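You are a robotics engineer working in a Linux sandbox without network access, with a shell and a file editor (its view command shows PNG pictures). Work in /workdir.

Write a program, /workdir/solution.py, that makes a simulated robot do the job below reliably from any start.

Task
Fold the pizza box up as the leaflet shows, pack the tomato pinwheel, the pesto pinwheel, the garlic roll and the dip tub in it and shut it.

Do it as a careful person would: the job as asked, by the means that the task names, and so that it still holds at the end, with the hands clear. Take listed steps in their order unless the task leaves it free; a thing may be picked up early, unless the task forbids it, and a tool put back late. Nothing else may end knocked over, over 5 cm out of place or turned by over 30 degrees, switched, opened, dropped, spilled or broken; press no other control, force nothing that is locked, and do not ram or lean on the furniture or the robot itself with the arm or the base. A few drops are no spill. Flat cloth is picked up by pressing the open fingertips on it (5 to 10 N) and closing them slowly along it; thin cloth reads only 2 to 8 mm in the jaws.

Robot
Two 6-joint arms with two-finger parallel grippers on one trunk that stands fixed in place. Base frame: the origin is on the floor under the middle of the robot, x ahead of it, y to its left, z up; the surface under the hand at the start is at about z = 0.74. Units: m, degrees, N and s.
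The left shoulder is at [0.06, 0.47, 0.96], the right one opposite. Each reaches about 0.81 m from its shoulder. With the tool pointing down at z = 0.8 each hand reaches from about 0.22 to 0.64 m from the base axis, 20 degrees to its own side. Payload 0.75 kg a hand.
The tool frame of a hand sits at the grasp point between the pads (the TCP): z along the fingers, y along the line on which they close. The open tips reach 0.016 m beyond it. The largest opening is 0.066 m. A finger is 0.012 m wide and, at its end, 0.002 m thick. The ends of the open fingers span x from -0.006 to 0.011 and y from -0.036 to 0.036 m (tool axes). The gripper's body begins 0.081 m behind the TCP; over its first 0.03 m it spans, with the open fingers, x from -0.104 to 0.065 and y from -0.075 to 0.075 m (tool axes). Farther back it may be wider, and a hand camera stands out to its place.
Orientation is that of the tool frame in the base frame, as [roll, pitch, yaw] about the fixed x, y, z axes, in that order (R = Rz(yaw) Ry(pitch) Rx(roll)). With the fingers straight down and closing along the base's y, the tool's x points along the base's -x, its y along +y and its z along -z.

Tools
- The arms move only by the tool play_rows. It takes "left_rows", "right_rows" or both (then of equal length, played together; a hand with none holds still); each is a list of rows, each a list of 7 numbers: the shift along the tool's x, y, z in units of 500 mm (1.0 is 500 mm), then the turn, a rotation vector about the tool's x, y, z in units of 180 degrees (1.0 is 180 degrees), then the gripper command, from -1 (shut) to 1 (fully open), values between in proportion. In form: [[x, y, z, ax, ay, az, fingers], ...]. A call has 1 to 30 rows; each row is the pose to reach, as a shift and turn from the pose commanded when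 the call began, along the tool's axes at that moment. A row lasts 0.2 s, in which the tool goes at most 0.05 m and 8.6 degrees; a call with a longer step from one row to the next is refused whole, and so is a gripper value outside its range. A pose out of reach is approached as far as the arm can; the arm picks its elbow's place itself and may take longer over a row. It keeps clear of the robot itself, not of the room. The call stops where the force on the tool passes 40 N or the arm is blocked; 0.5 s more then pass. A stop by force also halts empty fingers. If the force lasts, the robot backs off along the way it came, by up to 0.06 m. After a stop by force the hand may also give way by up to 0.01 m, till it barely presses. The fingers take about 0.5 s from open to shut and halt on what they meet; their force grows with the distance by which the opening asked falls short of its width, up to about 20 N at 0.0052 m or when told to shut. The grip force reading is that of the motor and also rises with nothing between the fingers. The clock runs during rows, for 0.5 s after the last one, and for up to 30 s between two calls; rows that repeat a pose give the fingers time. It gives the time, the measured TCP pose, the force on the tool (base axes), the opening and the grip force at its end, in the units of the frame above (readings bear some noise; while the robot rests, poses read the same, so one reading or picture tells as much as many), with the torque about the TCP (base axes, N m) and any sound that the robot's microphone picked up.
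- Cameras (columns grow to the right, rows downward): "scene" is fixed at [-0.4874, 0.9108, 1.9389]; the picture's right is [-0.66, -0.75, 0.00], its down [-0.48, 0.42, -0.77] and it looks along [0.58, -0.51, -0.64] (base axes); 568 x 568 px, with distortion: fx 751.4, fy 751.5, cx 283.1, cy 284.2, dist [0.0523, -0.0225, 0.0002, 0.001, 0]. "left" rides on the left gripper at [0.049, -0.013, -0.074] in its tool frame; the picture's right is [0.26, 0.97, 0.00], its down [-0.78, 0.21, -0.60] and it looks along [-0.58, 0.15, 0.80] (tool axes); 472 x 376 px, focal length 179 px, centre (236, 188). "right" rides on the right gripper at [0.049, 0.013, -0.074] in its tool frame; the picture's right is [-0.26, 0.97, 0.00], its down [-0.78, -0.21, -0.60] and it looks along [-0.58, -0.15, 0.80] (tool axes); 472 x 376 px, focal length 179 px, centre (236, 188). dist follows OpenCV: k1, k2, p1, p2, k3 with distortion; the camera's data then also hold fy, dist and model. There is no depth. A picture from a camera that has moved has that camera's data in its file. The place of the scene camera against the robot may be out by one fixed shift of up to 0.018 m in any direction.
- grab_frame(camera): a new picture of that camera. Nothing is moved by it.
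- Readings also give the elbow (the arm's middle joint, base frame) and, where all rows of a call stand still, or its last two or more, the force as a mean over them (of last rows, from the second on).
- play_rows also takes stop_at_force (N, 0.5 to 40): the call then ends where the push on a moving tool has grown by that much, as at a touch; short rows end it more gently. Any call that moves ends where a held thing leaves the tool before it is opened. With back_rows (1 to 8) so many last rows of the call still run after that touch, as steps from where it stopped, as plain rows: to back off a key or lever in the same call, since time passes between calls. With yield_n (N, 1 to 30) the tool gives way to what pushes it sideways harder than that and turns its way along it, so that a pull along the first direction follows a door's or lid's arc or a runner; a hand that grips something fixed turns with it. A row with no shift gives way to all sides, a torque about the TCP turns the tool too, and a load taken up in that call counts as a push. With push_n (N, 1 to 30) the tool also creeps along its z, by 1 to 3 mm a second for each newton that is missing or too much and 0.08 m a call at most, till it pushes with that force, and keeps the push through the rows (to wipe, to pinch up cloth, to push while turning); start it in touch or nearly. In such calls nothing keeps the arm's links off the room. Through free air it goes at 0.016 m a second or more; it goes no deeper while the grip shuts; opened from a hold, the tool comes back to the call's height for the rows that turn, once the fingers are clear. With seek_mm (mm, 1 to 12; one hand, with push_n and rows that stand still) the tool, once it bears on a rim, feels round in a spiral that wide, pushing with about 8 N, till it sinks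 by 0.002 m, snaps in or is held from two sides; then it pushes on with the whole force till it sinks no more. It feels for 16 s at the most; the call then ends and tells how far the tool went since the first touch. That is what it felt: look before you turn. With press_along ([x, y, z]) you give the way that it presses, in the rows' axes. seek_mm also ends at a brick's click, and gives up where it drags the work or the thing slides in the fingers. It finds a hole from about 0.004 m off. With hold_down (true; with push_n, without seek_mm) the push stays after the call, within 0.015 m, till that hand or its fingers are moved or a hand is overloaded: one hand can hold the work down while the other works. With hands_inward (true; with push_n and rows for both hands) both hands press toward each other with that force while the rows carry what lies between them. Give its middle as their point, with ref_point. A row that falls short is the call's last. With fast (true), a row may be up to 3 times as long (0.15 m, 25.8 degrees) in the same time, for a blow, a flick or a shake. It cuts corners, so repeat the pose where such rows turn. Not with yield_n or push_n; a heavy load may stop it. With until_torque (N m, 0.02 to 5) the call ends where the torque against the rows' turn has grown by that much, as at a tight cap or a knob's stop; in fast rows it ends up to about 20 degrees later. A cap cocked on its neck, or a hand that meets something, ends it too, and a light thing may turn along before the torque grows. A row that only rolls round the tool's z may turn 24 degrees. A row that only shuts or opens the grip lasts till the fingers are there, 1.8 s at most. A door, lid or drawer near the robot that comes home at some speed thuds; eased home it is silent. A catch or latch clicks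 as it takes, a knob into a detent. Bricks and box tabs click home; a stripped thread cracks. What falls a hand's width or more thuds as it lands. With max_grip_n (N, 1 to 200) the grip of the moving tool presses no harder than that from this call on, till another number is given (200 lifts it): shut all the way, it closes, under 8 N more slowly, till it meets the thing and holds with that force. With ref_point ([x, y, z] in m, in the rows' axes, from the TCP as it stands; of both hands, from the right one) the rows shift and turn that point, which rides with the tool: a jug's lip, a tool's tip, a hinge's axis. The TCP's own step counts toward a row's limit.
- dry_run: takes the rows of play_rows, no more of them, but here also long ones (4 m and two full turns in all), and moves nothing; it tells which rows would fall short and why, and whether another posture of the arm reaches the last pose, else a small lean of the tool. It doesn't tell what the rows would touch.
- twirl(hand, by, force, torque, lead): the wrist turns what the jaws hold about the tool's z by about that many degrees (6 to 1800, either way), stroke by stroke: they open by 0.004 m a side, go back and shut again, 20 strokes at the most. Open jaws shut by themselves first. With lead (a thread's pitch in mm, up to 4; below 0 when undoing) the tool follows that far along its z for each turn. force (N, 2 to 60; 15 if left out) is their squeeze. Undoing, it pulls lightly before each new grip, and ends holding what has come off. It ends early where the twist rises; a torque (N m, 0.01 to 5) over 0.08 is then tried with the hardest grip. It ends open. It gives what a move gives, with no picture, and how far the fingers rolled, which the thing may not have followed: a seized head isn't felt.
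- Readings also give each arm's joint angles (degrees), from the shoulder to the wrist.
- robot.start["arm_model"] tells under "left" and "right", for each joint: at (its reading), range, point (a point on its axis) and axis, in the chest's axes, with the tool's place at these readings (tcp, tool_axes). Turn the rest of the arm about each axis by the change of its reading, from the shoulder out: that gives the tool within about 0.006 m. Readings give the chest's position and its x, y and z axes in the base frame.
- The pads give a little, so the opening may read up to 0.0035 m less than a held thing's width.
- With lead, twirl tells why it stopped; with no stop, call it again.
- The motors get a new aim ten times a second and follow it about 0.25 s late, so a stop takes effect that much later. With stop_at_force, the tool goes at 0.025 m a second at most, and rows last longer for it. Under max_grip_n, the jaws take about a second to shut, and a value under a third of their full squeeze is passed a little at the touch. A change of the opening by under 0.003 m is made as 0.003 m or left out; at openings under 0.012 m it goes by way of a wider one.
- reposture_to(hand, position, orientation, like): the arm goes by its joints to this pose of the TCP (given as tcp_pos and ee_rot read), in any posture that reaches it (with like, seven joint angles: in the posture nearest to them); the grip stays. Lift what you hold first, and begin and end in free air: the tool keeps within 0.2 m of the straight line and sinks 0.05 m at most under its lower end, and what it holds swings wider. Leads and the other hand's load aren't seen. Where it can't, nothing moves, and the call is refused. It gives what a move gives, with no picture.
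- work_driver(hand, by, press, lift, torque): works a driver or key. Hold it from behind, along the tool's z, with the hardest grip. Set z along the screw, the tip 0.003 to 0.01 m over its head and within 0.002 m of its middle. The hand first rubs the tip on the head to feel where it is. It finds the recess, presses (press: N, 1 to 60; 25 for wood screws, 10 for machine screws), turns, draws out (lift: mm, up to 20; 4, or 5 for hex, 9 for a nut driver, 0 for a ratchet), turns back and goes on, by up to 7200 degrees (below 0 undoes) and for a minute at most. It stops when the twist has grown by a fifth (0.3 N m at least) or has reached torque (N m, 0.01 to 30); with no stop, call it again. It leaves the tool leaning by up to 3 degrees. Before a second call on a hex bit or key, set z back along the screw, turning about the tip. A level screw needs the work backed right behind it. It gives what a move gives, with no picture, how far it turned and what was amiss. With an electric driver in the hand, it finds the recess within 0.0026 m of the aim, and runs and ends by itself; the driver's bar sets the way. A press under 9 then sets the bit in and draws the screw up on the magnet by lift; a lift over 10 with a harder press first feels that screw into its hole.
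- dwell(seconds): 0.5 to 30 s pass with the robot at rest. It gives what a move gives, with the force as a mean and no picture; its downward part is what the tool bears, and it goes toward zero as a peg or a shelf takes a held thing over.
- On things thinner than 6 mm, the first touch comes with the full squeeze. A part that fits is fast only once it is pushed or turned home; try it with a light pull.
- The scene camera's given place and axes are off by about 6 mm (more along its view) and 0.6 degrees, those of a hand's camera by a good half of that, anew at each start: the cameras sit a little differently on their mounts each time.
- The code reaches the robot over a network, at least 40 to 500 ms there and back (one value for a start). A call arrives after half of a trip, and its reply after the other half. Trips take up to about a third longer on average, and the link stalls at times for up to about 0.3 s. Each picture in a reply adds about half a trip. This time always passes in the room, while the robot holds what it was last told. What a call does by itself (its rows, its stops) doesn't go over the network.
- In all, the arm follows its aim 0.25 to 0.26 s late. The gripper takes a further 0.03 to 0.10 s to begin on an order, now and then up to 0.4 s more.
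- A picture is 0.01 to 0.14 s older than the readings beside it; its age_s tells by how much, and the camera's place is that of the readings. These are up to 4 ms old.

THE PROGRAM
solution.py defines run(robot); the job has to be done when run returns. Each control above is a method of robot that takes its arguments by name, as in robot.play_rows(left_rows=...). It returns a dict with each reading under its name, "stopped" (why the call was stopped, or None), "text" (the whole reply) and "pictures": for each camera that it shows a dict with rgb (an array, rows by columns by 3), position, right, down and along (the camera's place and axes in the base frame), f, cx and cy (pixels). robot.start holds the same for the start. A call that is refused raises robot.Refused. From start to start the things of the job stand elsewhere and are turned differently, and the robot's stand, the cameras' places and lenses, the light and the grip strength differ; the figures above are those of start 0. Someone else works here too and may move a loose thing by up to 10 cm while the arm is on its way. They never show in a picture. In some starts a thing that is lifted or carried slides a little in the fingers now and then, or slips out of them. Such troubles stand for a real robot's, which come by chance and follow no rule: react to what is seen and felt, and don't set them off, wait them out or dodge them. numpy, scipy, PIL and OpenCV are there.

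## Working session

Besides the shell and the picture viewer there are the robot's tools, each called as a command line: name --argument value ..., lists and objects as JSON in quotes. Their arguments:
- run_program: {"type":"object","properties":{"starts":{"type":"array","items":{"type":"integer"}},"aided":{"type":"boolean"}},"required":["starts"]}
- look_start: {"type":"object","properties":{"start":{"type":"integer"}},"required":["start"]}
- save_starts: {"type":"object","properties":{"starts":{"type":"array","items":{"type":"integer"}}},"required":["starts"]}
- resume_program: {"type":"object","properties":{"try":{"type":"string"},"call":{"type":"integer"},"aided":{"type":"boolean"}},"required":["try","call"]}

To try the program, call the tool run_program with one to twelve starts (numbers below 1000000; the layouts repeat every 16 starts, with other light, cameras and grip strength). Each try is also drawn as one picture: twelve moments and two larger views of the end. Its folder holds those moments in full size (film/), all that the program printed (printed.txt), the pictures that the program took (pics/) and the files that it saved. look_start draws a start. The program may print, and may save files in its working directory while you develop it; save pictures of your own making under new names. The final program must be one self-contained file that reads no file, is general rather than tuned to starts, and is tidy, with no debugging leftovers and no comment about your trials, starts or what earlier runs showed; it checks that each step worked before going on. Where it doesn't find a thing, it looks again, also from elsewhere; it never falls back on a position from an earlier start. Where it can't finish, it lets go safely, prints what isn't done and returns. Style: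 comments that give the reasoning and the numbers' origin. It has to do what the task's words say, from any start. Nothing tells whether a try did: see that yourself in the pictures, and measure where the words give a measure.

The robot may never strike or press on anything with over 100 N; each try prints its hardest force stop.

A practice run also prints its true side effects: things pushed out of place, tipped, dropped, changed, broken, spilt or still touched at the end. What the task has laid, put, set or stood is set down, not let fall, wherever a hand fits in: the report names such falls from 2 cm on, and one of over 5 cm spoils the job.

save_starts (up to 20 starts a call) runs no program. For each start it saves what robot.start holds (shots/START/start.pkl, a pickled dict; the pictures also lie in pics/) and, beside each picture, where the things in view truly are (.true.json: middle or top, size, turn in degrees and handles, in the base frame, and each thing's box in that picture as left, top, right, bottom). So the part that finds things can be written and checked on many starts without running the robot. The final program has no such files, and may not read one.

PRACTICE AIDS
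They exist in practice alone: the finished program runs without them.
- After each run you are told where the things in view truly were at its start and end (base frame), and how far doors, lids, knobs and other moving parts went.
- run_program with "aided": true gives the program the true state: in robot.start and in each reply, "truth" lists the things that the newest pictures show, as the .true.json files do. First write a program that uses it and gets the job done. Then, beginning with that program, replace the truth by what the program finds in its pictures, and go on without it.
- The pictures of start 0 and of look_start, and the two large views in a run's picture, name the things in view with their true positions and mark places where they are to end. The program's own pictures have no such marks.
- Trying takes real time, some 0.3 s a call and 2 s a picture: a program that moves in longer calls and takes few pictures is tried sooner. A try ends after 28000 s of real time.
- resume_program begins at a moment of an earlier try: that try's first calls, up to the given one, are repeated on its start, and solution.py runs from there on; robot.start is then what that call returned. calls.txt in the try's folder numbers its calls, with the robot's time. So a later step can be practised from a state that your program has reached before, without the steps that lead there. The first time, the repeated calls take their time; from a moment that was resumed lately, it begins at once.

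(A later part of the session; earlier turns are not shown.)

```bash
cd /workdir && cat src/f_job.py
```

```text
# ---------------------------------------------------------------- the job

# Views of the table's middle for calibration, for the left hand (mirrored for the right): the tips' x, y
# and height, then azimuth, lean and roll. They differ widely, so that each joint's offset shows.
VIEWS = ((390, 70, 170, -55, 10, 0), (410, 110, 130, -55, 0, 0), (380, 50, 90, -20, 20, -40), (470, 60, 90, -90, 25, 40),
         (400, 0, 70, -50, 33, 60), (480, 10, 70, -50, 33, -60), (350, 100, 60, -45, 5, 70), (500, 90, 60, -45, 15, -50))
# From these places, one after the other, the left hand looks for a food.
LOOKOUTS = ((400, 310), (540, 310), (400, 170), (500, 170), (400, 430), (540, 430), (370, 40), (450, 60))
# The front wall is worked over one of its tabs, on the side away from the robot.
TAB = 42
FRONT = ("front", "top", "inner")
# Bent any farther, a side would force its ears against the panels beside them.
SIDE_BEND = 145


class Job(Bench):
    """The steps, in the leaflet's order. Each can be begun again after withdraw(); `again` says so."""

    def find_blank(self, again):
        """Find the blank, and on its outline calibrate both arms and all three cameras."""
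        est = self.est
        est.forget()
        if again:
            for hand, side in zip(HANDS, (1, -1)):
                self.travel(hand, vec(380, 150 * side, 980), tool(-45 * side, 5), OPEN)
        cams = [self.look(name) for name in ("scene", *HANDS)]
        if est.search(cams, 180, np.arange(-180, 180, 3))[1] < 0.5:
            raise Trouble("the blank is not to be seen")
        if again:
            for hand in HANDS:
                self.park(hand)
        first = est.apparent(self.look("scene"))
        for hand, side in (("right", -1), ("left", 1)):
            poor = 0
            for k, (x, y, z, azimuth, lean, roll) in enumerate(VIEWS):
                self.travel(hand, vec(x, y * side, TABLE + z), tool(azimuth * side, lean, roll * side), OPEN, rest=1)
                cam = self.look(hand)
                if k == 0:
                    est.fit_fingers(cam)
                    if hand == "right":
                        est.search([est.place(cam)], 100, np.arange(-9, 10, 3))
                        est.shaken(15, 3)
                matched, expected = est.update(cam)
                poor += matched < 0.5 * expected
            self.park(hand)
            if poor > 2:
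                raise Trouble("the blank's outline doesn't fit")
        scene = self.look("scene")
        last = est.apparent(scene)
        if norm(last - first) > 9 and again < 2:
            raise Trouble("the blank has been moved")
        est.aim_scene(scene, last)
        est.update(scene)

    # ---- sides

    def sweep_side(self, hook, name, spots):
        """Bend a side so far that it stays nearly upright; else its ear would stand above the front wall."""
        self.pin(OTHER[hook.hand], spots, hook.path(20, SIDE_BEND))
        self.est.expect(name, max(12, self.angle(name)), 8)
        self.est.shaken(5, 2)
        self.survey()
        self.crease(hook, name, SIDE_BEND, 4.5)
        self.confirm(name, kept(SIDE_BEND), 62)

    def far_side(self, again):
        """Flat card can't be picked off the table, so seesaw it: press the near side down over the edge."""
        if again and self.measure("far", 0) > 62:
            return
        self.drag(TABLE_EDGE + 82, -32, 8)
        hook, R = Hook("left", (81.5, 50), X, 50, 30, -Y, 45), jaws(X, -20, Y, 20)
        self.go("left", hook.at(66, 55))
        self.go("right", (vec(-124, -30, 30), R, 0))
        self.slide(4, right=[(vec(-124, -30, 4), R), (vec(-124, -30, -3 - 2 * again), R, 0, -1.5 * UP)])
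        self.get_under(hook)
        self.slide(2, right=[(vec(-124, -30, 8), R, 0, NONE)])
        self.lift("right", 40)
        self.sweep_side(hook, "far", product((10, -10, -30), (-15, -35, -55)))

    def near_side(self, again):
        """From now on the far side is the handle: lifting it a little lifts the other flaps off the table."""
        if again and self.measure("near", 0) > 62:
            return
        self.grip_far("left", 35, 35)
        self.carry("left", 418, -35, 8)
        hook = Hook("right", (-81.5, -35), -X, 50, 30, Y, 0)
        self.go("right", hook.at(66, 55))
        self.recheck()
        self.pitch("left", -340, 6 + again)
        self.get_under(hook)
        self.pitch("left", -340, -6 - again)
        self.let_go("left")
        self.sweep_side(hook, "near", product((-10, 10, 30), (5, 25, 45)))

    # ---- ears

    def turn_ear(self, hand, side, end):
        """Pinch the ear from above and turn it about its crease; the grip keeps the soft side upright."""
        name, s, e = f"{side} {end} ear", (1 if side == "far" else -1), (1 if end == "front" else -1)
        now = self.est.angles()

        def grip(wall, angle, flip, lean, gap=0, out=0):
            R, t = fold({side: wall, name: angle})[name]
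            z, y = -s * X * cos(lean) + e * Y * sin(lean), flip * UP
            axes = fold({side: 87, name: angle})[name][0] @ np.array([np.cross(y, z), y, z]).T
            return R @ vec(s * (116 + out), e * 115, CARD / 2) + t, axes, gap

        def path(flip, lean):
            turned = [grip(85, a, flip, lean) for a in np.linspace(now[name], 156, 11)]
            return [grip(now[side], now[name], flip, lean, 34, out) for out in (34, 0)] + turned

        paths = [path(*way) for way in product((1, -1), (-16, -8, 0, 8, 16))]
        points = paths[self.stance(hand, paths)]
        self.go(hand, points[0])
        self.slide(8, rest=3, **{hand: [points[1], points[1][:2] + (0,)]})
        if not ONE_CARD[0] < self.arm[hand].width < ONE_CARD[1]:
            raise Trouble(f"the fingers have missed the {name}")
        self.slide(12, rest=1, **{hand: points[2:]})
        if self.arm[hand].width < ONE_CARD[0]:
            raise Trouble(f"the {name} has slipped out")
        p, R, _ = grip(85, 94, *[way for way in product((1, -1), (-16, -8, 0, 8, 16))][[q is points for q in paths].index(True)])
        back = [point for point, a in zip(points[2:], np.linspace(now[name], 156, 11)) if a > 100]
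        self.slide(12, **{hand: back[-2::-1] + [(p, R, 0), (p, R, 30), (p + UP * 40, R)]})
        self.est.expect(name, kept(156), 8)

    def squeeze_ear(self, hand, side):
        """Crease a back ear flat against its side. Unless it rests square, the back wall jams under it."""
        name, s = side + " back ear", (1 if side == "far" else -1)
        now = self.est.angles()

        def straddle(angle, lean, outer, up=35, gap=None):
            wall, R = self.wall_pose(side, -89.3 - 38 * cos(angle), now[side] if angle < 100 else 86, lean, hand, up)
            inner = 38 * sin(max(angle, 90)) + CARD / 2
            inward = R[:, 1] * np.sign(-s * R[0, 1])
            return wall + inward * (inner - outer) / 2, R, inner + outer if gap is None else gap

        def path(lean):
            arc = [straddle(a, lean, outer) for a, outer in ((90, 10), (110, 9), (130, 7), (150, 5))]
            first = now[name] - 20
            return [straddle(first, lean, 10, 68), straddle(first, lean, 10), *arc, straddle(172, lean, 2, gap=0)]

        paths = [path(lean) for lean in (5, 15, 25)]
        points = paths[self.stance(hand, paths)]
        self.go(hand, points[0])
        self.slide(9, rest=5, **{hand: points[1:]})
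        width = self.arm[hand].width
        self.slide(12, **{hand: points[-2::-1]})
        if not 4 < width < 16:
            raise Trouble(f"the {name} doesn't lie flat on its side")
        self.est.expect(name, kept(172), 4)

    def back_ear(self, again, side):
        name = side + " back ear"
        if again:
            self.measure(name, self.angle(name))
        if not self.held:
            self.grip_far("left", 45, 45)
            self.carry("left", 395, -40, 3)
            self.upright("left", 85, 3)
        self.recheck()
        if self.angle(name) < 70:
            self.turn_ear("right", side, "back")
        self.squeeze_ear("right", side)
        if side == "far":
            self.carry("left", 395, -35, 10)
            self.let_go("left")
            self.park("left")

    def front_ear(self, again, side):
        name = side + " front ear"
        if again and self.measure(name, self.angle(name)) > 75:
            return
        if not self.held:
            self.grip_far("right", *RIGHT_GRIP)
            self.carry("right", 395, -35, 10)
            self.upright("right", 85, 3)
        self.recheck()
        self.turn_ear("left", side, "front")

    # ---- front wall

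    def raise_front(self, again):
        """Lift wall, top and inner wall together to upright; they come back to some 40 degrees."""
        if again and self.measure("front", 0) > 30:
            return
        self.grip_far("right", *RIGHT_GRIP)
        self.carry("right", 410, -120, 15)
        self.upright("right", 90, 0)
        hook = Hook("left", (TAB, 86.5), Y, vec(50, 7.1, 48.4), 35, X, 0)
        self.go("left", hook.at(122, 60))
        self.recheck()
        self.pitch("right", -340, 4.5 + again)
        self.get_under(hook)
        self.pitch("right", -340, -4.5 - again, -10 * UP)
        self.slide(6, left=[hook.bending((a, 5, 5), min(1.5, a / 20)) for a in range(10, 91, 10)])
        self.slide(8, left=[hook.bending((a, 0, 0), 0) for a in (85, 70, 55, 40)] + [hook.at(150, 90)])
        self.confirm("front", 42, 25)
        self.lift("left", 50)

    def front_stands(self):
        """Look at the front wall. Only with the inner wall down inside does it stay upright by itself."""
        states = [(42, 0, 0), (89.5, 85, 94), (52, 30, 10), (52, 55, 25), (52, 45, 50), (52, 32, 70)]
        self.survey(*(dict(zip(FRONT, angles)) for angles in states[self.angle("front") > 80:] + states[:1]))
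        return self.angle("front") > 80

    def on_inner(self, angles, force, depth=9):
        """A point on the inner wall's outside, `depth` from its edge, and the push square to it."""
        R, t = fold(dict(zip(FRONT, angles)))["inner"]
        return R @ vec(TAB, 192 - depth, -CARD / 2) + t, R[:, 2] * force

    def roll_front(self):
        """Push the inner wall over the ears with one finger, then narrow the jaws to fold it down inside."""
        arm, now, R = self.arm["left"], vec(*map(self.angle, FRONT)), jaws(-Y, 35, X, 0)
        behind = (Y * cos(35) - UP * sin(35)) * OPEN / 2
        first = self.on_inner(now, 0, 14)[0] + behind
        self.go("left", (first + vec(0, 45, 60), R, OPEN))
        path = [(first + vec(0, 30, 15), R), (first + vec(0, 20, 0), R)]
        for *angles, force in ((60, 4, 4, 1), (75, 5, 5, 1.5), (91, 8, 8, 2), (91, 25, 12, 3), (91, 45, 13, 3), (91, 62, 14, 3)):
            p, push = self.on_inner(np.maximum(angles, now), force)
            path.append((p + behind, R, OPEN, push))
        self.slide(5, left=path)

        def fold_in(top, inner):
            """One fingertip on the inner wall, the other at the foot of the outer one."""
            (p, push), outer = self.on_inner((90, top, max(inner, now[1] + now[2] - top)), 4), vec(TAB, 88, 15)
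            R = jaws(-Y, np.clip(atan2(p[2] - outer[2], outer[1] - p[1]), 0, 38), X, 0)
            gap = (p - outer) @ R[:, 1]
            return outer + R[:, 1] * gap / 2, R, min(OPEN, abs(gap)), push * UP - 2 * Y

        # The near ear is pushed inward at first and props the inner wall up. It slips back when the hand eases off.
        for _ in range(4):
            self.slide(8, rest=1, left=[fold_in(76, 14), fold_in(88, 16), fold_in(92, 32)])
            if arm.lag() < 7:
                break
            self.slide(8, rest=1, left=[fold_in(88, 16), fold_in(70, 14)])
        self.slide(8, left=[fold_in(92, 45), fold_in(92, 58)])

    def seat_tabs(self):
        """The tabs land on the base short of their slots, and jam there unless the inner wall is lifted.

        Tilting the shut jaws does that; tilting them back takes it down into the slots, where each tab clicks."""
        arm, foot = self.arm["left"], vec(TAB, 83, 13)
        tilted = lambda ramp: jaws(-Y, ramp, X, 15)
        for tilt in (10, 14, 10, 14, 16):
            gap = min(36, arm.width + 6)
            self.slide(8, rest=3, left=[(foot - Y * (gap - 9) / 4, tilted(-5), gap, NONE), (foot, tilted(-5), 0)])
            with suppress(Trouble):
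                self.slide(6, rest=2, left=[(foot, tilted(tilt))])
                self.slide(6, rest=2, left=[(foot, tilted(0), 0, -8 * UP), (foot, tilted(10 - tilt), 0, -12 * UP)])
            if self.clicks >= 2:
                break
        self.slide(8, left=[(foot, tilted(0), 0, NONE), (foot, tilted(0), 30), (foot + UP * 70, tilted(0))])
        self.est.expect("front", 89.5, 1)

    def lock_front(self, again):
        standing = again and self.front_stands()
        self.grip_far("right", *RIGHT_GRIP)
        self.carry("right", 385, -85, 15)
        self.upright("right", 90, 10)
        self.recheck()
        if not standing:
            self.clicks = 0
            self.roll_front()
        elif self.clicks < 2:
            self.go("left", (vec(TAB, 77, 80), jaws(-Y, -5, X, 15), 36))
        if self.clicks < 2:
            self.seat_tabs()
        if not self.front_stands():
            raise Trouble("the front wall has sprung back")
        # A push on top of the wall takes the tabs all the way home.
        top, R = vec(0, 82, 54), jaws(X, 15, -Y, -4)
        self.go("left", (top + 20 * UP, R, 0))
        self.slide(4, rest=3, left=[(top, R), (top, R, 0, -20 * UP)])
        self.lift("left", 30)
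        if self.clicks < 2 and again < TRIES - 1:
            raise Trouble("the tabs haven't clicked")
        for name in (*FRONT, "near", "far", "near front ear", "far front ear"):
            self.est.expect(name, 89.5, 0.5)
        self.carry("right", 420, -30, 0)
        self.let_go("right")
        self.park("right")

    # ---- the lid's flaps

    def float_lid(self, again=0):
        """Crease the back a little, so that it keeps the lid a finger's height off the table."""
        self.grip_front()
        self.carry("left", 438, 55, -3)
        hook = Hook("right", (0, -86.5), -Y, vec(50.1, 162.4, 41.3), 35, X, 15)
        self.go("right", hook.at(270, 65))
        self.recheck()
        self.pitch("left", 88, -7)
        self.get_under(hook)
        self.pitch("left", 88, 7, -5 * UP)
        top = 41 + 4 * again
        self.slide(10, right=[hook.bending((a, min(a, 9), 1), 0.5) for a in np.linspace(6, top, 5)])
        self.slide(12, right=[hook.bending((a, 0, 0), 0) for a in np.linspace(top, 6, 5)] + [hook.at(275, 25), hook.at(275, 80)])
        self.let_go("left")
        self.survey(*({"back": a} for a in (9, 0, 3, 6, 12, 15)))
        if self.angle("back") < 5.5:
            raise Trouble("the lid lies on the table")

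    def lid_flap(self, again, name, hand, end, place):
        """Hook a flap of the floating lid, pin the lid down and bend the flap over to `end`."""
        least, s = kept(end) - 12, {"far wing": 1, "near wing": -1, "flap": 0}[name]
        if again and self.measure(name, self.angle(name)) > least + 5:
            return
        if self.angle("back") < 4.5:
            self.float_lid(again)
        if norm(self.est.box()[1][:2] - place[:2]) > 25 or abs(wrap(self.yaw() - place[2])) > 5:
            self.park("right")
            self.grip_front()
            self.carry("left", *place)
            self.let_go("left")
        if s:
            along = AWAY[hand]
            y = -220 - 5 * along[1]
            hooks = [Hook(hand, (s * 77.3, y), s * X, 40.7, 30, along, lean) for lean in (-15, 0, 15, 30, 40, 50)]
            # In line with the hook, or the lid would turn about the pin.
            spots = [(-s * x, y + along[1] * dy) for x in (-5, 10) for dy in (25, 40)]
        else:
            hooks = [Hook(hand, (0, -299), -Y, 41.3, 30, X, lean) for lean in (-30, -15, 0, 15, 30)]
            spots = [(0, -170), (0, -190), (0, -210)]
        hook = hooks[self.stance(hand, [[h.at(56, 55), h.at(48, 0)] + h.path(30, end, 0, 4) for h in hooks])]
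        self.go(hand, hook.at(56, 70))
        self.recheck()
        self.get_under(hook, 10)
        self.pin(OTHER[hand], spots, hook.path(20, end))
        self.crease(hook, name, end, 4.5)
        self.est.expect("back", 8, 3)
        self.park(hand)
        self.confirm(name, kept(end), least)

    # ---- packing

    def slot(self, name):
        B, c = self.est.box()
        return c + B @ vec(*FOOD[name][2], CARD)

    def see_food(self, cam, name, around, span):
        """Where the middle of a food's underside is: in the box, on the lid, on the board or on the table."""
        taken = [self.slot(other) for other in self.packed if other != name]
        place = spot_food(cam, name, around, span, taken)
        if place is None:
            return None
        B, c = self.est.box()
        x, y, _ = B.T @ (place - c)
        if abs(x) < 80 and -300 < y < 84:
            place[2] = TABLE + CARD + max(0, -86.5 - y) * sin(self.angle("back"))
        else:
            u = cam.project(place + [35 * vec(cos(a), sin(a), 0) for a in range(0, 360, 10)])
            wood, grey = cam.sample(cam.warm, u, 0) > 0.4, cam.sample(cam.card, u, 0) < -0.5
            place[2] = BOARD if wood.sum() > grey.sum() else TABLE
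        return spot_food(cam, name, place, 16, taken)

    def seek_food(self, name):
        for x, y in LOOKOUTS:
            away = vec(x, y, 0) - SHOULDER["left"]
            self.travel("left", vec(x, y, TABLE + 185), tool(atan2(away[1], away[0]), 4), OPEN)
            cam = self.look("left")
            place = self.see_food(cam, name, vec(x + 20, y, BOARD), 200)
            if place is not None:
                return place, cam
        raise Trouble(f"the {name} is not to be seen")

    def food_grip(self, name, place, cam):
        """Tool axes for taking and for setting down: as upright as reach allows, the fingers clear of the rest."""
        arm, away, best = self.arm["left"], place - SHOULDER["left"], None
        others = [spot_food(cam, other, place, 90, [place]) for other in FOOD if other != name]
        others = np.array([(*p + 12 * UP, FOOD_RADIUS) for p in others if p is not None] + [(0, 0, 0, 0)])
        self.shape = {k: v for k, v in self.est.panels().items() if k not in ("base", "back", "lid")}
        for lean, swerve in product(range(0, 37, 6), (0, 22, -22, 45, -45, 68, -68, 90)):
            # The jaws open along the box's diagonal, where there is most room.
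            R, Q = tool(atan2(away[1], away[0]) + swerve, lean), self.est.box()[0] @ tool(-45, lean)
            poses = (place + 7 * UP, R), (place + 75 * UP, R), (self.slot(name) + 75 * UP, Q)
            if all(arm.reaches(*pose) and arm.joints_for(*pose)[2] > 46 for pose in poses):
                fingers = balls("left", arm.joints_for(*poses[0]), OPEN)[:10]
                score = min(4, apart(fingers, others), self.distances(fingers)["box"] + 6) - lean / 10 - abs(swerve) / 50
                if best is None or score > best[0]:
                    best = score, R, Q
        if best is None:
            raise Trouble(f"the {name} is out of reach")
        return best[1:]

    def pack(self, again, name):
        arm = self.arm["left"]
        if again or not self.packed:
            self.park("right")
            self.park("left")
            self.survey()
        place, cam = self.seek_food(name)
        for _ in range(4):
            if norm(place - self.slot(name)) < 10:
                return self.packed.add(name)
            R, Q = self.food_grip(name, place, cam)
            low = UP * (5 + tip_drop(R))
            self.travel("left", place + low + 55 * UP, R, OPEN, rest=1)
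            cam = self.look("left")
            aimed_at, place = place, self.see_food(cam, name, place, 120)
            if place is None:
                place, cam = self.seek_food(name)
            elif norm(place - aimed_at) < 12:
                break
        else:
            raise Trouble(f"the {name} doesn't keep still")
        self.move(step=8, left=[(place + low + 40 * UP, R), (place + low, R)], rest=1)
        # Dough keeps a dent from 7 N on.
        self.play({"left": [(arm.goal, 0)] * 4}, max_grip_n=4)
        if abs(arm.width - FOOD[name][1]) > 11:
            raise Trouble(f"the fingers have missed the {name}")
        # Over the 54 mm front wall, with a margin for sag and for sliding in the fingers.
        over = lambda p: vec(*p[:2], TABLE + 70) + low
        to = self.slot(name)
        try:
            self.move(step=14, left=[(over(place), R), (over(to), Q)])
            self.move(step=7, left=[(to + low, Q)], rest=1)
        except Trouble:
            if arm.width > 30:
                self.move(step=8, left=[(over(arm.pose()[0]), R), (over(place), R), (place + low, R)])
            raise
        self.play({"left": [(arm.goal, min(OPEN, max(arm.width, FOOD[name][1]) + 9))] * 2})
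        self.move(step=10, left=[(to + low - Q[:, 2] * 40, Q), (over(to), Q, OPEN)], options={"max_grip_n": 200})
        if spot_food(self.look("left"), name, to, 12) is None:
            raise Trouble(f"the {name} is not in its place")
        self.packed.add(name)

    # ---- shutting

    def on_lid(self, back, lid, reach, force):
        """The right's open fingertips side by side on the lid's outside, `reach` from its hinge."""
        R, t = fold({"back": back, "lid": lid})["lid"]
        A = jaws(X, 0, Y, 45)
        return R @ vec(0, -136.6 - reach, -5 * abs(R[:, 2] @ A[:, 0])) + t, A, 50, R[:, 2] * force

    def astride(self, lid, push):
        """One fingertip 7 mm from the hinge, where the back bears it, and one farther up the lid.

        The first keeps the light box from sliding, and the hand's tilt alone sets the lid's angle."""
        R, t = fold({"back": 90, "lid": lid})["lid"]
        return R @ vec(0, -136.6 - 7 - OPEN / 2, 0) + t, jaws(Y, 90 - lid, X, 0), OPEN, push

    def on_flap(self, lid, flap, reach, force):
        """The left's open fingertips side by side on the flap's outside, `reach` from its crease."""
        R, t = fold({"back": 89, "lid": lid + 1, "flap": flap})["flap"]
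        A = jaws(X, 0, -Y, 50)
        return R @ vec(0, -299 - reach, 0) + t + 5 * A[:, 0], A, 50, R[:, 2] * force

    def raise_lid(self):
        """Stand the back up, then bring the lid over till its wings are inside; the left holds the box."""
        self.grip_far("left", 45, 45)
        self.carry("left", 395, -35, 5)
        self.upright("left", 89, 4)
        back, lid = self.angle("back"), self.angle("lid")
        if lid > 30:
            # Pushed anywhere but at its hinge, a lid that is creased already would jam its wings on the ears.
            self.let_go("left")
            fence = self.on_flap(0, 0, 0, 0)[1]
            self.go("left", (vec(0, 115, 45), fence, 50))
            self.slide(8, left=[(vec(0, 90, 28), fence, 50, -Y)])
            p, R, gap, _ = self.on_lid(back, lid, 12, 0)
            self.go("right", (p - 25 * Y, R, gap))
            self.slide(5, right=[self.on_lid(a, lid, 12, 3) for a in np.linspace(back, 91, 5)])
            return self.slide(8, right=[self.astride(lid + 4, vec(0, 2, -3))])
        if back < 25:
            R = self.on_lid(0, 0, 0, 0)[1]
            self.go("right", (vec(0, -325, 60), R, 50))
            self.recheck()
            self.slide(8, right=[(vec(0, y, tip_drop(R) + 2.5), R) for y in (-315, -290)])
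            path = [self.on_lid(a, min(a - 5, 10), 148, 0.6) for a in np.linspace(max(10, back), 60, 6)]
        else:
            self.go("right", self.on_lid(back - 18, lid, 135, 0))
            path = [self.on_lid(back, lid, 135, 0.6)]
        self.slide(12, right=path + [self.on_lid(a, max(lid, 10), d, 0.8) for a, d in ((70, 135), (80, 118), (91, 100))])
        # Farther down than 43 degrees, the flap would meet the left hand.
        self.slide(8, right=[self.on_lid(91, max(lid, a), 100, 1.2) for a in (25, 42)])
        self.slide(8, right=[self.astride(43, vec(0, 2, -3))])
        p, R = self.here("left")
        self.slide(8, left=[(p, R, 0, NONE), (p, R, 16), (p - R[:, 2] * 60, R), (p - R[:, 2] * 60 + 50 * Y, R)])
        self.held = None

    def see_lid(self, *expected):
        self.survey(*({"back": back, "lid": lid} for back, lid in
                      (expected, (88, 91), (85, 80), (88, 68), (52, 52), (52, 25), (30, 5), (8, 0))))
        return self.angle("back") + self.angle("lid")

    def tuck(self):
        """At a lid angle of 66 the flap's edge is 20 mm over the front wall; from 98 degrees on it clears that wall."""
        hold = vec(0, 2, -6)
        self.slide(6, right=[self.astride(a, hold) for a in (58, 66)])
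        self.est.expect("back", 90, 1)
        self.est.expect("lid", 66, 3)
        self.est.shaken(3, 2)
        first = min(self.angle("flap"), 70) - 18
        p, R = self.on_flap(66, first, 34, 0)[:2]
        self.go("left", (p + vec(0, 25, 10), R, 50))
        self.recheck()
        if self.angle("lid") < 55:
            raise Trouble("the lid doesn't come down")
        self.slide(5, left=[self.on_flap(66, a, 33, f) for a, f in ((first, 0), (80, 1), (95, 2), (114, 3))])
        # Both hands go down together; the left's tips slide up the flap to stay over the front wall.
        for lid, flap, reach in ((72, 114, 30), (77, 112, 23), (80, 108, 15)):
            self.slide(3, left=[self.on_flap(lid, flap, reach, 3)], right=[self.astride(lid, hold)])
        self.slide(8, left=[(vec(0, 125, 85), R, 50, NONE)])
        self.slide(4, rest=3, right=[self.astride(91.5, hold)])
        self.slide(6, rest=3, right=[self.astride(66, hold)])
        self.est.expect("flap", 88, 1)
        if self.see_lid(88, 91) < 174:
            self.est.expect("flap", 50, 10)
            return False
        return True

    def shut(self, again):
        """The flap is pushed in past the front wall. It then springs against that wall, which keeps the lid shut."""
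        if again:
            if self.see_lid(self.angle("back"), self.angle("lid")) > 174:
                return
            self.measure("flap", self.angle("flap"))
        if self.angle("back") + self.angle("lid") < 130:
            self.raise_lid()
        else:
            self.go("right", self.astride(self.angle("lid") - 10, NONE))
        if not any(self.tuck() for _ in range(3)):
            raise Trouble("the flap doesn't go in")
        self.lift("right")
        self.robot.dwell(seconds=3)
        self.est.shaken(4, 2)
        if self.see_lid(88, 91) < 174:
            self.est.expect("flap", 55, 10)
            raise Trouble("the lid has sprung open")

    # ---- all of it

    def steps(self):
        yield "finding the blank", self.find_blank
        yield "the far side", self.far_side
        yield "the near side", self.near_side
        for end, step in (("back", self.back_ear), ("front", self.front_ear)):
            for side in ("near", "far"):
                yield f"the {side} {end} ear", partial(step, side=side)
        yield "raising the front wall", self.raise_front
        yield "locking the front wall", self.lock_front
        yield "floating the lid", self.float_lid
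        # The wings have to rest square to pass inside the sides, so they are creased flat.
        # The flap is bent less, as its spring is needed.
        for name, hand, end, place in (("near wing", "left", 172, (438, 55, -3)), ("far wing", "right", 172, (425, 55, -12)),
                                       ("flap", "right", 125, (425, 55, -12))):
            yield "the " + name, partial(self.lid_flap, name=name, hand=hand, end=end, place=place)
        for name in FOOD:
            yield "packing the " + name, partial(self.pack, name=name)
        yield "shutting the lid", self.shut

    def attempt(self, title, step):
        for again in range(TRIES):
            try:
                if again:
                    self.held = None
                    self.withdraw()
                    self.est.shaken(5, 3)
                step(again)
                return True
            except (Trouble, self.robot.Refused) as why:
                print(f"{title}: {why}")
        return False


TRIES = 4
RIGHT_GRIP = (-33, 43)


def run(robot):
    job = Job(robot)
    job.packed = set()
    left = list(job.steps())
    with suppress(Trouble, robot.Refused):
        job.withdraw()
        while left and job.attempt(*left[0]):
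            left.pop(0)
    with suppress(Trouble, robot.Refused):
        job.withdraw()
    print("Not done: " + ", ".join(title for title, _ in left) if left else "The box is folded, packed and shut.")
```

```bash
cd /workdir && cat src/d_move.py src/e_job.py
```

```text
# ---------------------------------------------------------------- moving

# Where a joint comes to rest against its command (degrees), after rising and after falling:
# a fixed part plus a part per N m of the arm's weight. Measured on slow steps in free air.
TRAIL_RISING = (vec(-0.18, -0.27, -0.49, -0.15, -0.25, -0.1), vec(0, 0.061, 0.11, 0, 0.27, 0))
TRAIL_FALLING = (vec(0.17, 0.62, 0.21, 0.15, 0.19, 0.1), vec(0, 0.242, 0.167, 0, 0.27, 0))
# The middle of the line between the two fingertips, in tool axes.
TIP = vec(2.5, 0, 16)
OPEN = 66.0
# The joints' servo stiffness (N m a degree) and the range that they may be sent to.
STIFFNESS = vec(2.5, 4.6, 4.0, 1.4, 0.65, 0.2)
LOWEST, HIGHEST = vec(-170, -100, 14, -170, 4, -170), vec(170, 69, 170, 170, 120, 170)


OTHER = {"left": "right", "right": "left"}
PARK = {"left": (vec(330, 400, 980), tool(-10, 10)), "right": (vec(330, -400, 980), tool(10, 10))}


class Arm:
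    def __init__(self, hand, reading, estimate):
        self.hand, self.est = hand, estimate
        self.read(reading)
        self.gap = OPEN
        self.halt()

    def halt(self):
        """At the start and after a stop the last command is known only from where the arm has sagged to."""
        self.goal, self.way, self.adrift = self.q.copy(), np.zeros(6), True
        self.sent = forward(self.hand, self.q - self.trail(self.q))[:2]
        self.relax()

    def read(self, r):
        h = self.hand
        p, R = np.array(r[h + "_tcp_pos"]) * 1000, Rotation.from_euler("xyz", r[h + "_ee_rot"], degrees=True)
        self.q = inverse(h, p, R.as_matrix())
        if self.q is None:
            self.q = np.delete(r[h + "_joint angles"], 2) * (vec(-1, 1, 1, -1, 1, -1) if h == "left" else 1)
        self.force, self.width = np.array(r[h + "_force"]), r[h + "_grip_width"] * 1000

    def trail(self, q):
        load = weight_torque(self.hand, q)
        rising, falling = (a + b * load for a, b in (TRAIL_RISING, TRAIL_FALLING))
        return (rising * (1 + self.way) + falling * (1 - self.way)) / 2

    def pose(self, q=None):
        """Where the fingertips truly are, and the tool's true axes."""
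        q = self.q if q is None else q
        p, R = forward(self.hand, q + self.est.joint_error(self.hand, q))[:2]
        return p + R @ TIP, R

    def aim(self):
        return self.pose(self.goal)

    def lag(self):
        return norm(self.aim()[0] - self.pose()[0])

    def reaches(self, p, R):
        q = inverse(self.hand, p - R @ TIP, R)
        return q is not None and (q >= LOWEST).all() and (q <= HIGHEST).all()

    def joints_for(self, p, R):
        q = inverse(self.hand, p - R @ TIP, R)
        if not self.reaches(p, R):
            raise Trouble(f"the {self.hand} arm can't reach {np.round(p)}")
        return q - self.est.joint_error(self.hand, q)

    def relax(self):
        self.push, self.trim = np.zeros(3), np.zeros(6)

    def lever(self, q):
        """Joint torques (N m) for each newton at the fingertips."""
        p, R, axes, at = forward(self.hand, q)
        return np.cross(axes, p + R @ TIP - at) / 1000

    def command(self, q):
        """The pose to send so that the joints come to rest at q, given the way each one turns."""
        self.way = np.clip(self.way + (q - self.goal) / 0.06, -1, 1)
        self.goal = q
        return forward(self.hand, q - self.trail(q) + self.trim + self.lever(q) @ self.push / STIFFNESS)[:2]


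class Rig:
    """The robot with both arms steered by true fingertip poses."""

    def __init__(self, robot):
        self.robot, self.reply, self.est, self.clicks = robot, robot.start, Estimate(), 0
        self.arm = {h: Arm(h, robot.start, self.est) for h in HANDS}
        self.blocks = {"table": ((265, -900, 0), (2000, 900, 740)), "stand": ((-900, -900, 0), (180, 900, 838)),
                       "leaflet": ((640, -240, 0), (900, 240, 1050)), "board": ((290, 185, 0), (700, 420, BOARD)),
                       "food": ((295, 200, 0), (695, 410, 783))}

    def took(self, reply):
        self.reply = reply
        self.clicks += str(reply.get("heard")).count("click")
        for arm in self.arm.values():
            arm.read(reply)

    def anchor(self, hand):
        """Rows are relative to the last command, so where that is in doubt it is set by an absolute move."""
        p, R = self.arm[hand].sent
        self.took(self.robot.reposture_to(hand=hand, position=(p / 1000).tolist(), like=self.reply[hand + "_joint angles"],
                                          orientation=Rotation.from_matrix(R).as_euler("xyz", degrees=True).tolist()))
        if self.reply["stopped"]:
            self.give_up(self.reply["stopped"])
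        self.arm[hand].adrift = False

    def give_up(self, why):
        """A stop of either arm drops the commands of both."""
        for arm in self.arm.values():
            arm.halt()
        raise Trouble(why)

    def play(self, tracks, **options):
        """tracks: for each hand a list of (joints, gap), one a row."""
        count = max(len(t) for t in tracks.values())
        poses = {h: [self.arm[h].sent + (self.arm[h].gap,)] for h in tracks}
        for k in range(count):
            new = {}
            for h, track in tracks.items():
                q, gap, *push = track[min(k, len(track) - 1)]
                self.arm[h].push = push[0] if push else self.arm[h].push
                new[h] = self.arm[h].command(q) + (gap,)
            # The limits of a row are 50 mm and 8.6 degrees.
            parts = int(np.ceil(max(1, *(max(norm(new[h][0] - poses[h][-1][0]) / 48,
                                             norm(turn_vec(poses[h][-1][1].T @ new[h][1])) / 8.3) for h in tracks))))
            for h, (p, R, gap) in new.items():
                p0, R0, _ = poses[h][-1]
                w = turn_vec(R0.T @ R)
                poses[h] += [(p0 + (p - p0) * j / parts, R0 @ turn(w * j / parts), gap) for j in range(1, parts + 1)]
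        first, total = 1, len(poses[h])
        for h in tracks:
            if self.arm[h].adrift:
                self.anchor(h)
        while first < total:
            rows = {}
            for h in tracks:
                arm, part = self.arm[h], poses[h][first:first + 30]
                p0, R0 = arm.sent
                rows[h + "_rows"] = [np.r_[R0.T @ (p - p0) / 500, turn_vec(R0.T @ R) / 180,
                                           np.clip(2 * gap / OPEN - 1, -1, 1)].tolist() for p, R, gap in part]
                arm.sent, arm.gap = part[-1][:2], part[-1][2]
            self.took(self.robot.play_rows(**rows, **options))
            stopped = self.reply["stopped"] or next((k for k in self.reply if "out of reach" in k), None)
            brush = re.search(r"row (\d+) \((\w+) hand\): the held thing left", stopped or "")
            if brush and poses[brush[2]][first + int(brush[1]) - 1][2] > 0:
                # Card between open fingers passes for a held thing. Nothing is lost, so take up the commands again.
                first += int(brush[1])
                for h, arm in self.arm.items():
                    arm.sent = poses[h][first - 1][:2] if h in tracks else arm.sent
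                    self.anchor(h)
            elif stopped:
                self.give_up(stopped)
            else:
                first += 30

    def track(self, hand, points, step):
        """Rows along straight lines through (tip, axes[, gap[, push]]) points, `step` mm a row."""
        arm = self.arm[hand]
        (p0, R0), gap0, push0, rows = arm.aim(), arm.gap, arm.push, []
        for point in points:
            p, R, gap, push = tuple(point) + (gap0, push0)[len(point) - 2:]
            w = turn_vec(R0.T @ R)
            n = int(np.ceil(max(norm(p - p0) / step, norm(w) / min(7.0, step * 0.6), abs(gap - gap0) / (2 * step),
                                norm(push - push0) / 6, 1e-3)))
            for k in np.arange(1, n + 1) / n:
                rows.append((arm.joints_for(p0 + (p - p0) * k, R0 @ turn(w * k)), gap0 + (gap - gap0) * k,
                             push0 + (push - push0) * k))
            p0, R0, gap0, push0 = p, R, gap, push
        if step < 8:
            # Take up the joints' friction before the tips have anywhere to go.
            lead = rows[0][0] - arm.goal
            rows.insert(0, (arm.goal + np.clip(lead, -0.12, 0.12), arm.gap))
        return rows

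    def move(self, step=35.0, rest=0, options=None, **paths):
        tracks = {h: self.track(h, path, step) for h, path in paths.items()}
        self.play({h: t + t[-1:] * rest for h, t in tracks.items()}, **options or {})

    def distances(self, spheres):
        """How far some spheres are from the furniture, the food and the box."""
        p, r = spheres[:, :3], spheres[:, 3]
        to_block = lambda p, lo, hi: (np.linalg.norm(p - np.clip(p, lo, hi), axis=1) - r).min()
        far = {name: to_block(p, lo, hi) for name, (lo, hi) in self.blocks.items()}
        far["box"] = min(to_block((p - t) @ R, *PANEL_BLOCK[name]) for name, (R, t) in self.shape.items())
        return far

    def room(self, hand, q, gap):
        mine, other = balls(hand, q + self.est.joint_error(hand, q), gap), self.arm[OTHER[hand]]
        return dict(self.distances(mine), arm=apart(mine, balls(other.hand, other.goal, other.gap)))

    def route(self, hand, q1, gap):
        """Joint rows through free air: straight in the joints if that is clear, else over the top."""
        arm = self.arm[hand]
        self.shape = self.est.panels()
        widest = max(gap, arm.gap)
        free = lambda q: min(self.room(hand, q, widest).values())

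        def raised(q, by):
            p, R = arm.pose(q)
            back = unit((SHOULDER[hand] - p) * [1, 1, 0])
            for share in (0, 0.3, 0.6, 1):
                if arm.reaches(p + by * (UP + share * back), R):
                    return arm.joints_for(p + by * (UP + share * back), R)
            return q

        def rows(*stops):
            out = []
            for a, b in zip(stops, stops[1:]):
                n = int(np.ceil(max(abs(b - a) / vec(3, 3, 3.5, 6, 6, 7)) + 1e-6))
                out += [a + (b - a) * k / n for k in range(1, n + 1)]
            return out

        q0, home = arm.goal, arm.joints_for(*PARK[hand])
        enough = min(15, free(q0) - 1, free(q1) - 1)
        ways = [(), *[(raised(q0, by), raised(q1, by)) for by in (30, 70, 120)]]
        ways += [(ways[2][0], home, ways[2][1]), (ways[3][0], home, ways[3][1])]
        best = None
        for way in ways:
            track = rows(q0, *way, q1)
            least = min(map(free, track))
            if best is None or least > best[0]:
                best = least, track
            if least >= enough:
                break
        if best[0] < min(enough, 0) - 3:
            raise Trouble(f"the {hand} hand has no free way")
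        return best[1]

    def travel(self, hand, p, R, gap, rest=0):
        track = self.route(hand, self.arm[hand].joints_for(p, R), gap)
        self.play({hand: [(q, gap) for q in track + track[-1:] * rest]})

    def settle(self, hand, within=1.5, most=12.0, tries=3):
        """Make up for the give of the joints under load, by at most `most` mm."""
        arm = self.arm[hand]
        for _ in range(tries):
            miss = arm.lag()
            if miss < within or most <= 0:
                break
            arm.trim = arm.trim + (arm.goal - arm.q) * min(0.9, most / miss)
            most -= 0.9 * miss
            self.play({hand: [(arm.goal, arm.gap)] * 2})

    def look(self, name):
        pic = self.robot.grab_frame(camera=name)["pictures"][name]
        cam = self.est.place(Camera(name, pic, self.arm[name].q if name in HANDS else None))
        for hand, arm in self.arm.items():
            if hand != name:
                cam.hide(balls(hand, arm.q + self.est.joint_error(hand, arm.q), arm.gap))
        return cam

    def park(self, hand):
        self.arm[hand].relax()
        self.travel(hand, *PARK[hand], OPEN)

    def withdraw(self):
        """From any state: let go, draw both hands back along their fingers and up, and park them."""
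        for hand, arm in self.arm.items():
            p, R = arm.pose()
            arm.goal, arm.trim = arm.q, np.zeros(6)
            gap = min(OPEN, max(arm.gap, arm.width + 20))
            way = [p - 30 * R[:, 2] + up * UP for up in (0, 35, 70) if p[2] + up < TABLE + 160]
            with suppress(Trouble):
                self.move(step=10, options={"max_grip_n": 200},
                          **{hand: [(p, R, gap, NONE)] + [(to, R) for to in way if arm.reaches(to, R)]})
        for hand in sorted(HANDS, key=lambda h: -self.arm[h].pose()[0][2]):
            self.park(hand)




# ---------------------------------------------------------------- handling card

# Each hand leans away from its own shoulder; that adds reach and keeps the two hands apart.
AWAY = {"left": -Y, "right": Y}


def jaws(across, ramp, along, lean):
    """Tool axes that close along `across`, tips ahead by `ramp` that way and by `lean` toward `along`."""
    down = across * sin(ramp) - UP * cos(ramp)
    z, x = down * cos(lean) + along * sin(lean), down * sin(lean) - along * cos(lean)
    return np.array([x, np.cross(z, x), z]).T


def tip_drop(R):
    """How far the lowest corner of a fingertip (10 by 2 mm) hangs under its middle."""
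    return 5 * abs(R[2, 0]) + 2 * abs(R[2, 1])


def kept(angle):
    """The angle that a crease springs back to after a bend; a fit to this card's behaviour."""
    return max(0.0, 0.55 * angle - 4)


class Hook:
    """The flat inner face of one open finger, as a ramp under a flap's edge. All in the box frame."""

    def __init__(self, hand, crease, out, lengths, ramp, along, lean):
        self.hand, self.crease, self.out, self.lengths = hand, vec(*crease, CARD / 2), out, np.atleast_1d(lengths)
        self.R = jaws(-out, ramp, along, lean)
        self.middle = (-out * cos(ramp) + UP * sin(ramp)) * OPEN / 2
        # The inner face itself slopes by 4 degrees.
        self.slope = 86 - ramp

    def at(self, out, up, push=NONE):
        """The tip keeps 2.5 mm off the table: pushed along it tip first, it would dig in."""
        p = self.crease + self.out * out
        p[2] = max(up, tip_drop(self.R) + 2.5)
        return p + self.middle, self.R, OPEN, push

    def bending(self, angles, force):
        """The pose that holds the flap at these angles, one a crease, the tip a little way past its edge."""
        slopes, depth = np.cumsum(angles), min(13, self.lengths.sum() / 4)
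        angle, face = slopes[-1], max(slopes[-1], self.slope)
        out = self.lengths @ cos(slopes) + CARD / 2 * sin(angle) - depth * cos(face)
        up = self.lengths @ sin(slopes) + CARD / 2 * (1 - cos(angle)) - depth * sin(face)
        return self.at(out, up, (UP * cos(angle) - self.out * sin(angle)) * force)

    def path(self, start, end, force=0.0, count=8):
        return [self.bending(a, force * min(1, a / 70)) for a in np.linspace(start, end, count)]


class Bench(Rig):
    """Looks and moves in the box frame. A point of a path is (tips, tool axes[, gap[, push in N]])."""

    held = None

    def angle(self, name):
        return self.est.angles()[name]

    def yaw(self):
        return self.est.x[BOX_AT + 3]

    def survey(self, *options):
        """Find the box anew with all cameras, and choose among sets of crease angles if some are given."""
        cams = [self.look(name) for name in ("scene", *HANDS)]
        before = self.est.box()[1]
        for _ in range(2):
            if options:
                for name, angle in self.est.choose(cams, options).items():
                    self.est.expect(name, angle, 6)
            if not self.est.search(cams, 120, np.arange(-30, 31, 3))[0]:
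                break
        for cam in cams:
            self.est.update(cam)
        return norm(self.est.box()[1] - before)

    def recheck(self):
        """A last look from just above, before a hand goes in."""
        if self.survey() > 20:
            raise Trouble("the box has been moved")

    def measure(self, name, expected):
        self.survey(*({name: a} for a in (expected, *range(0, 101, 10))))
        return self.angle(name)

    def confirm(self, name, expected, least):
        if self.measure(name, expected) < least:
            raise Trouble(f"the {name} stands at {self.angle(name):.0f} degrees only")

    def world(self, point):
        B, c = self.est.box()
        return (c + B @ point[0], B @ point[1]) + tuple(point[2:3]) + tuple(B @ f for f in point[3:])

    def go(self, hand, point):
        self.arm[hand].relax()
        self.travel(hand, *self.world(point)[:3])

    def slide(self, step, rest=0, **paths):
        self.move(step=step, rest=rest, **{h: [self.world(p) for p in path] for h, path in paths.items()})

    def here(self, hand):
        B, c = self.est.box()
        p, R = self.arm[hand].aim()
        return B.T @ (p - c), B.T @ R

    def lift(self, hand, by=60):
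        arm = self.arm[hand]
        p, R = arm.aim()
        arm.trim = np.zeros(6)
        self.move(step=12, **{hand: [(p, R, arm.gap, NONE), (p + UP * 10, R), (p + UP * by, R)]})

    def stance(self, hand, paths, avoid=()):
        """Which of some paths leaves most room for the hand's body and keeps the joints off their limits."""
        arm, other = self.arm[hand], self.arm[OTHER[hand]]
        swept = [balls(other.hand, other.goal, other.gap)]
        swept += [balls(other.hand, other.joints_for(*self.world(p)[:2]), p[2]) for p in avoid]
        swept, costs, self.shape = np.concatenate(swept), {}, self.est.panels()
        for k, path in enumerate(paths):
            points = [self.world(p)[:3] for p in path]
            if not all(arm.reaches(p, R) for p, R, _ in points):
                continue
            joints = np.array([arm.joints_for(p, R) for p, R, _ in points])
            if abs(np.diff(joints, axis=0)).max(initial=0) > 60:
                continue
            margins = []
            for q, (_, _, gap) in zip(joints, points):
                b = balls(hand, q, gap)
                margins.append([apart(b, swept), *self.distances(b[8:]).values(), 3 * (q[4] - 12), 5 * (69 - q[1]),
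                                2 * (q[2] - 20), 130 - abs(q[3]), 2 * (168 - abs(q[5]))])
            costs[k] = np.exp(-np.min(margins, 0) / 12).sum()
        if not costs:
            raise Trouble(f"the {hand} hand can't reach the box")
        return min(costs, key=costs.get)

    def pin(self, hand, spots, avoid):
        """Press the card on the table with shut fingertips, out of the way of the other hand's path."""
        B, c = self.est.box()
        paths = []
        for x, y in spots:
            away = B.T @ (c - SHOULDER[hand]) + [x, y, 0]
            for swerve, lean, roll in product((-60, -30, 0, 30, 60), (15, 27, 39, 50), (-90, -45, 0, 45, 90)):
                R = tool(atan2(away[1], away[0]) + swerve, lean, roll)
                paths.append([(vec(x, y, CARD + tip_drop(R)), R, 0)])
        p, R, _ = paths[self.stance(hand, paths, avoid)][0]
        self.go(hand, (p + UP * 30, R, 0))
        self.slide(6, **{hand: [(p, R), (p, R, 0, -UP * PIN_FORCE)]})

    def crease(self, hook, name, end, force):
        """With a finger under a flap and the card pinned, bend the flap over to `end` and let it come back."""
        hand, other = hook.hand, OTHER[hook.hand]
        pin, bends = self.here(other), [22, 100] + [135] * (end > 150) + [end]
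        for a, b in zip(bends, bends[1:]):
            path = hook.path(a, b, force)
            # The pinning arm gives way sideways too, so it leans into the other's push.
            self.slide(5, **{hand: path, other: [pin + (0, -PIN_FORCE * UP - 0.7 * p[3] * [1, 1, 0]) for p in path]})
            self.settle(hand, most=8, tries=1 + (b == end))
        self.arm[hand].trim = np.zeros(6)
        self.slide(8, **{hand: hook.path(end, kept(end) - 12), other: [pin + (0, -PIN_FORCE * UP)]})
        self.est.expect(name, kept(end), 8)
        self.lift(hand, 50)
        self.lift(other)
        self.est.shaken(5, 2)

    def drag(self, x, y, yaw):
        """Slide the blank with a hand on the base and one on the lid; card slips on the table, not on the pads."""
        for _ in range(4):
            B, c = self.est.box()
            shift, by = B.T @ (vec(x, y, c[2]) - c), wrap(yaw - self.yaw())
            if norm(shift) < 10 and abs(by) < 4:
                return
            by, paths = np.clip(by, -50, 50), {}
            shares = np.linspace(0, 1, 3 + int((norm(shift) + 3.5 * abs(by)) / 6))
            for hand, spots, azimuth, force in (("left", [(-10, 50)], -55, 9), ("right", [(30, -200), (-30, -200)], 35, 9)):
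                ways = [[(shift * k + Rz(by * k) @ vec(*spot, 4), B.T @ tool(azimuth, lean), 0) for k in shares]
                        for spot, lean in product(spots, (0, 8, 16, 24, 32))]
                way = ways[self.stance(hand, [(way[0], way[-1]) for way in ways])]
                self.go(hand, (way[0][0] + 35 * UP, *way[0][1:]))
                # Each arm leans into the friction, or it would trail behind.
                push = force * (0.5 * unit(way[-1][0] - way[0][0]) - UP)
                paths[hand] = [way[0], way[0] + (-UP * force,)] + [point + (push,) for point in way[1:]]
            self.recheck()
            self.slide(6, **{hand: path[:2] for hand, path in paths.items()})
            self.slide(15, **{hand: path[2:] for hand, path in paths.items()})
            self.slide(12, **{hand: [(p, R, 0, NONE), (p + UP * 15, R), (p + UP * 80, R, OPEN)]
                              for hand, (*_, (p, R, _, _)) in paths.items()})
            self.est.moved(*self.world((shift, B))[0][:2], self.yaw() + by, 8)
            self.survey()
        raise Trouble("the blank doesn't follow the hands")

    def wall_pose(self, name, y, angle, lean, hand, up=32):
        s = 1 if name == "far" else -1
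        p = vec(s * (81.5 + up * cos(angle)), y, CARD / 2 + up * sin(angle))
        return p, jaws(-s * X, 90 - angle, AWAY[hand], lean)

    def pinch(self, hand, pose, widths):
        """Come down over an upright wall and shut on it. `pose(rise)` is the grip so far above its place."""
        self.go(hand, pose(42) + (38,))
        self.recheck()
        self.slide(8, rest=3, **{hand: [pose(38) + (38,), pose(0) + (38,), pose(0) + (0,)]})
        if not widths[0] < self.arm[hand].width < widths[1]:
            raise Trouble(f"the {hand} hand has missed the wall")

    def grip_far(self, hand, y, lean):
        if self.held != (hand, y):
            self.pinch(hand, lambda rise: self.wall_pose("far", y, self.angle("far"), lean, hand, 32 + rise), ONE_CARD)
            self.held = hand, y

    def grip_front(self, x=0):
        if self.held != ("front", x):
            self.pinch("left", lambda rise: (vec(x, 83, 33 + rise), jaws(Y, 0, X, 25)), (5, 14))
            self.held = "front", x

    def let_go(self, hand):
        p, R = self.here(hand)
        self.slide(8, **{hand: [(p, R, 0, NONE), (p, R, 26), (p + UP * 50, R)]})
        self.est.shaken(3, 2)
        self.held = None

    def carry(self, hand, x, y, yaw):
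        """Slide the gripped box over the table to where both arms reach well for the next fold."""
        point = self.here(hand)
        self.est.moved(x, y, yaw, 4)
        self.arm[hand].push = NONE
        self.slide(7, **{hand: [point]})

    def pitch(self, hand, about, by, push=NONE):
        """Turn the gripped box about the line y = about on the table; the front rises for by > 0."""
        (p, R), pivot = self.here(hand), vec(0, about, 0)
        self.slide(4, **{hand: [(pivot + Rx(by) @ (p - pivot), Rx(by) @ R, 0, push)]})

    def upright(self, hand, to, force):
        """Turn the gripped far side about its crease and bear down on it."""
        p, R = self.here(hand)
        Q, pivot = Ry(atan2(-R[2, 2], -R[0, 2]) - to), vec(81.5, 0, CARD / 2)
        self.slide(4, **{hand: [(pivot + Q @ (p - pivot), Q @ R, 0, -UP * force)]})
        self.est.expect("far", to, 3)

    def get_under(self, hook, depth=14):
        """The flap is in the air: straddle its edge from above, then slide one finger beneath it."""
        n = hook.lengths.sum()
        self.slide(8, **{hook.hand: [hook.at(n + 14, 30), hook.at(n + 8, 0), hook.at(n - depth, 0)]})


# A crease yields at about 0.12 N m, so a flap takes 3 to 4.5 N; this much holds the card against that.
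PIN_FORCE = 15
# The pads give, so one 3 mm card reads about 2 mm in the jaws, and none reads 0.
ONE_CARD = (0.8, 6)
```

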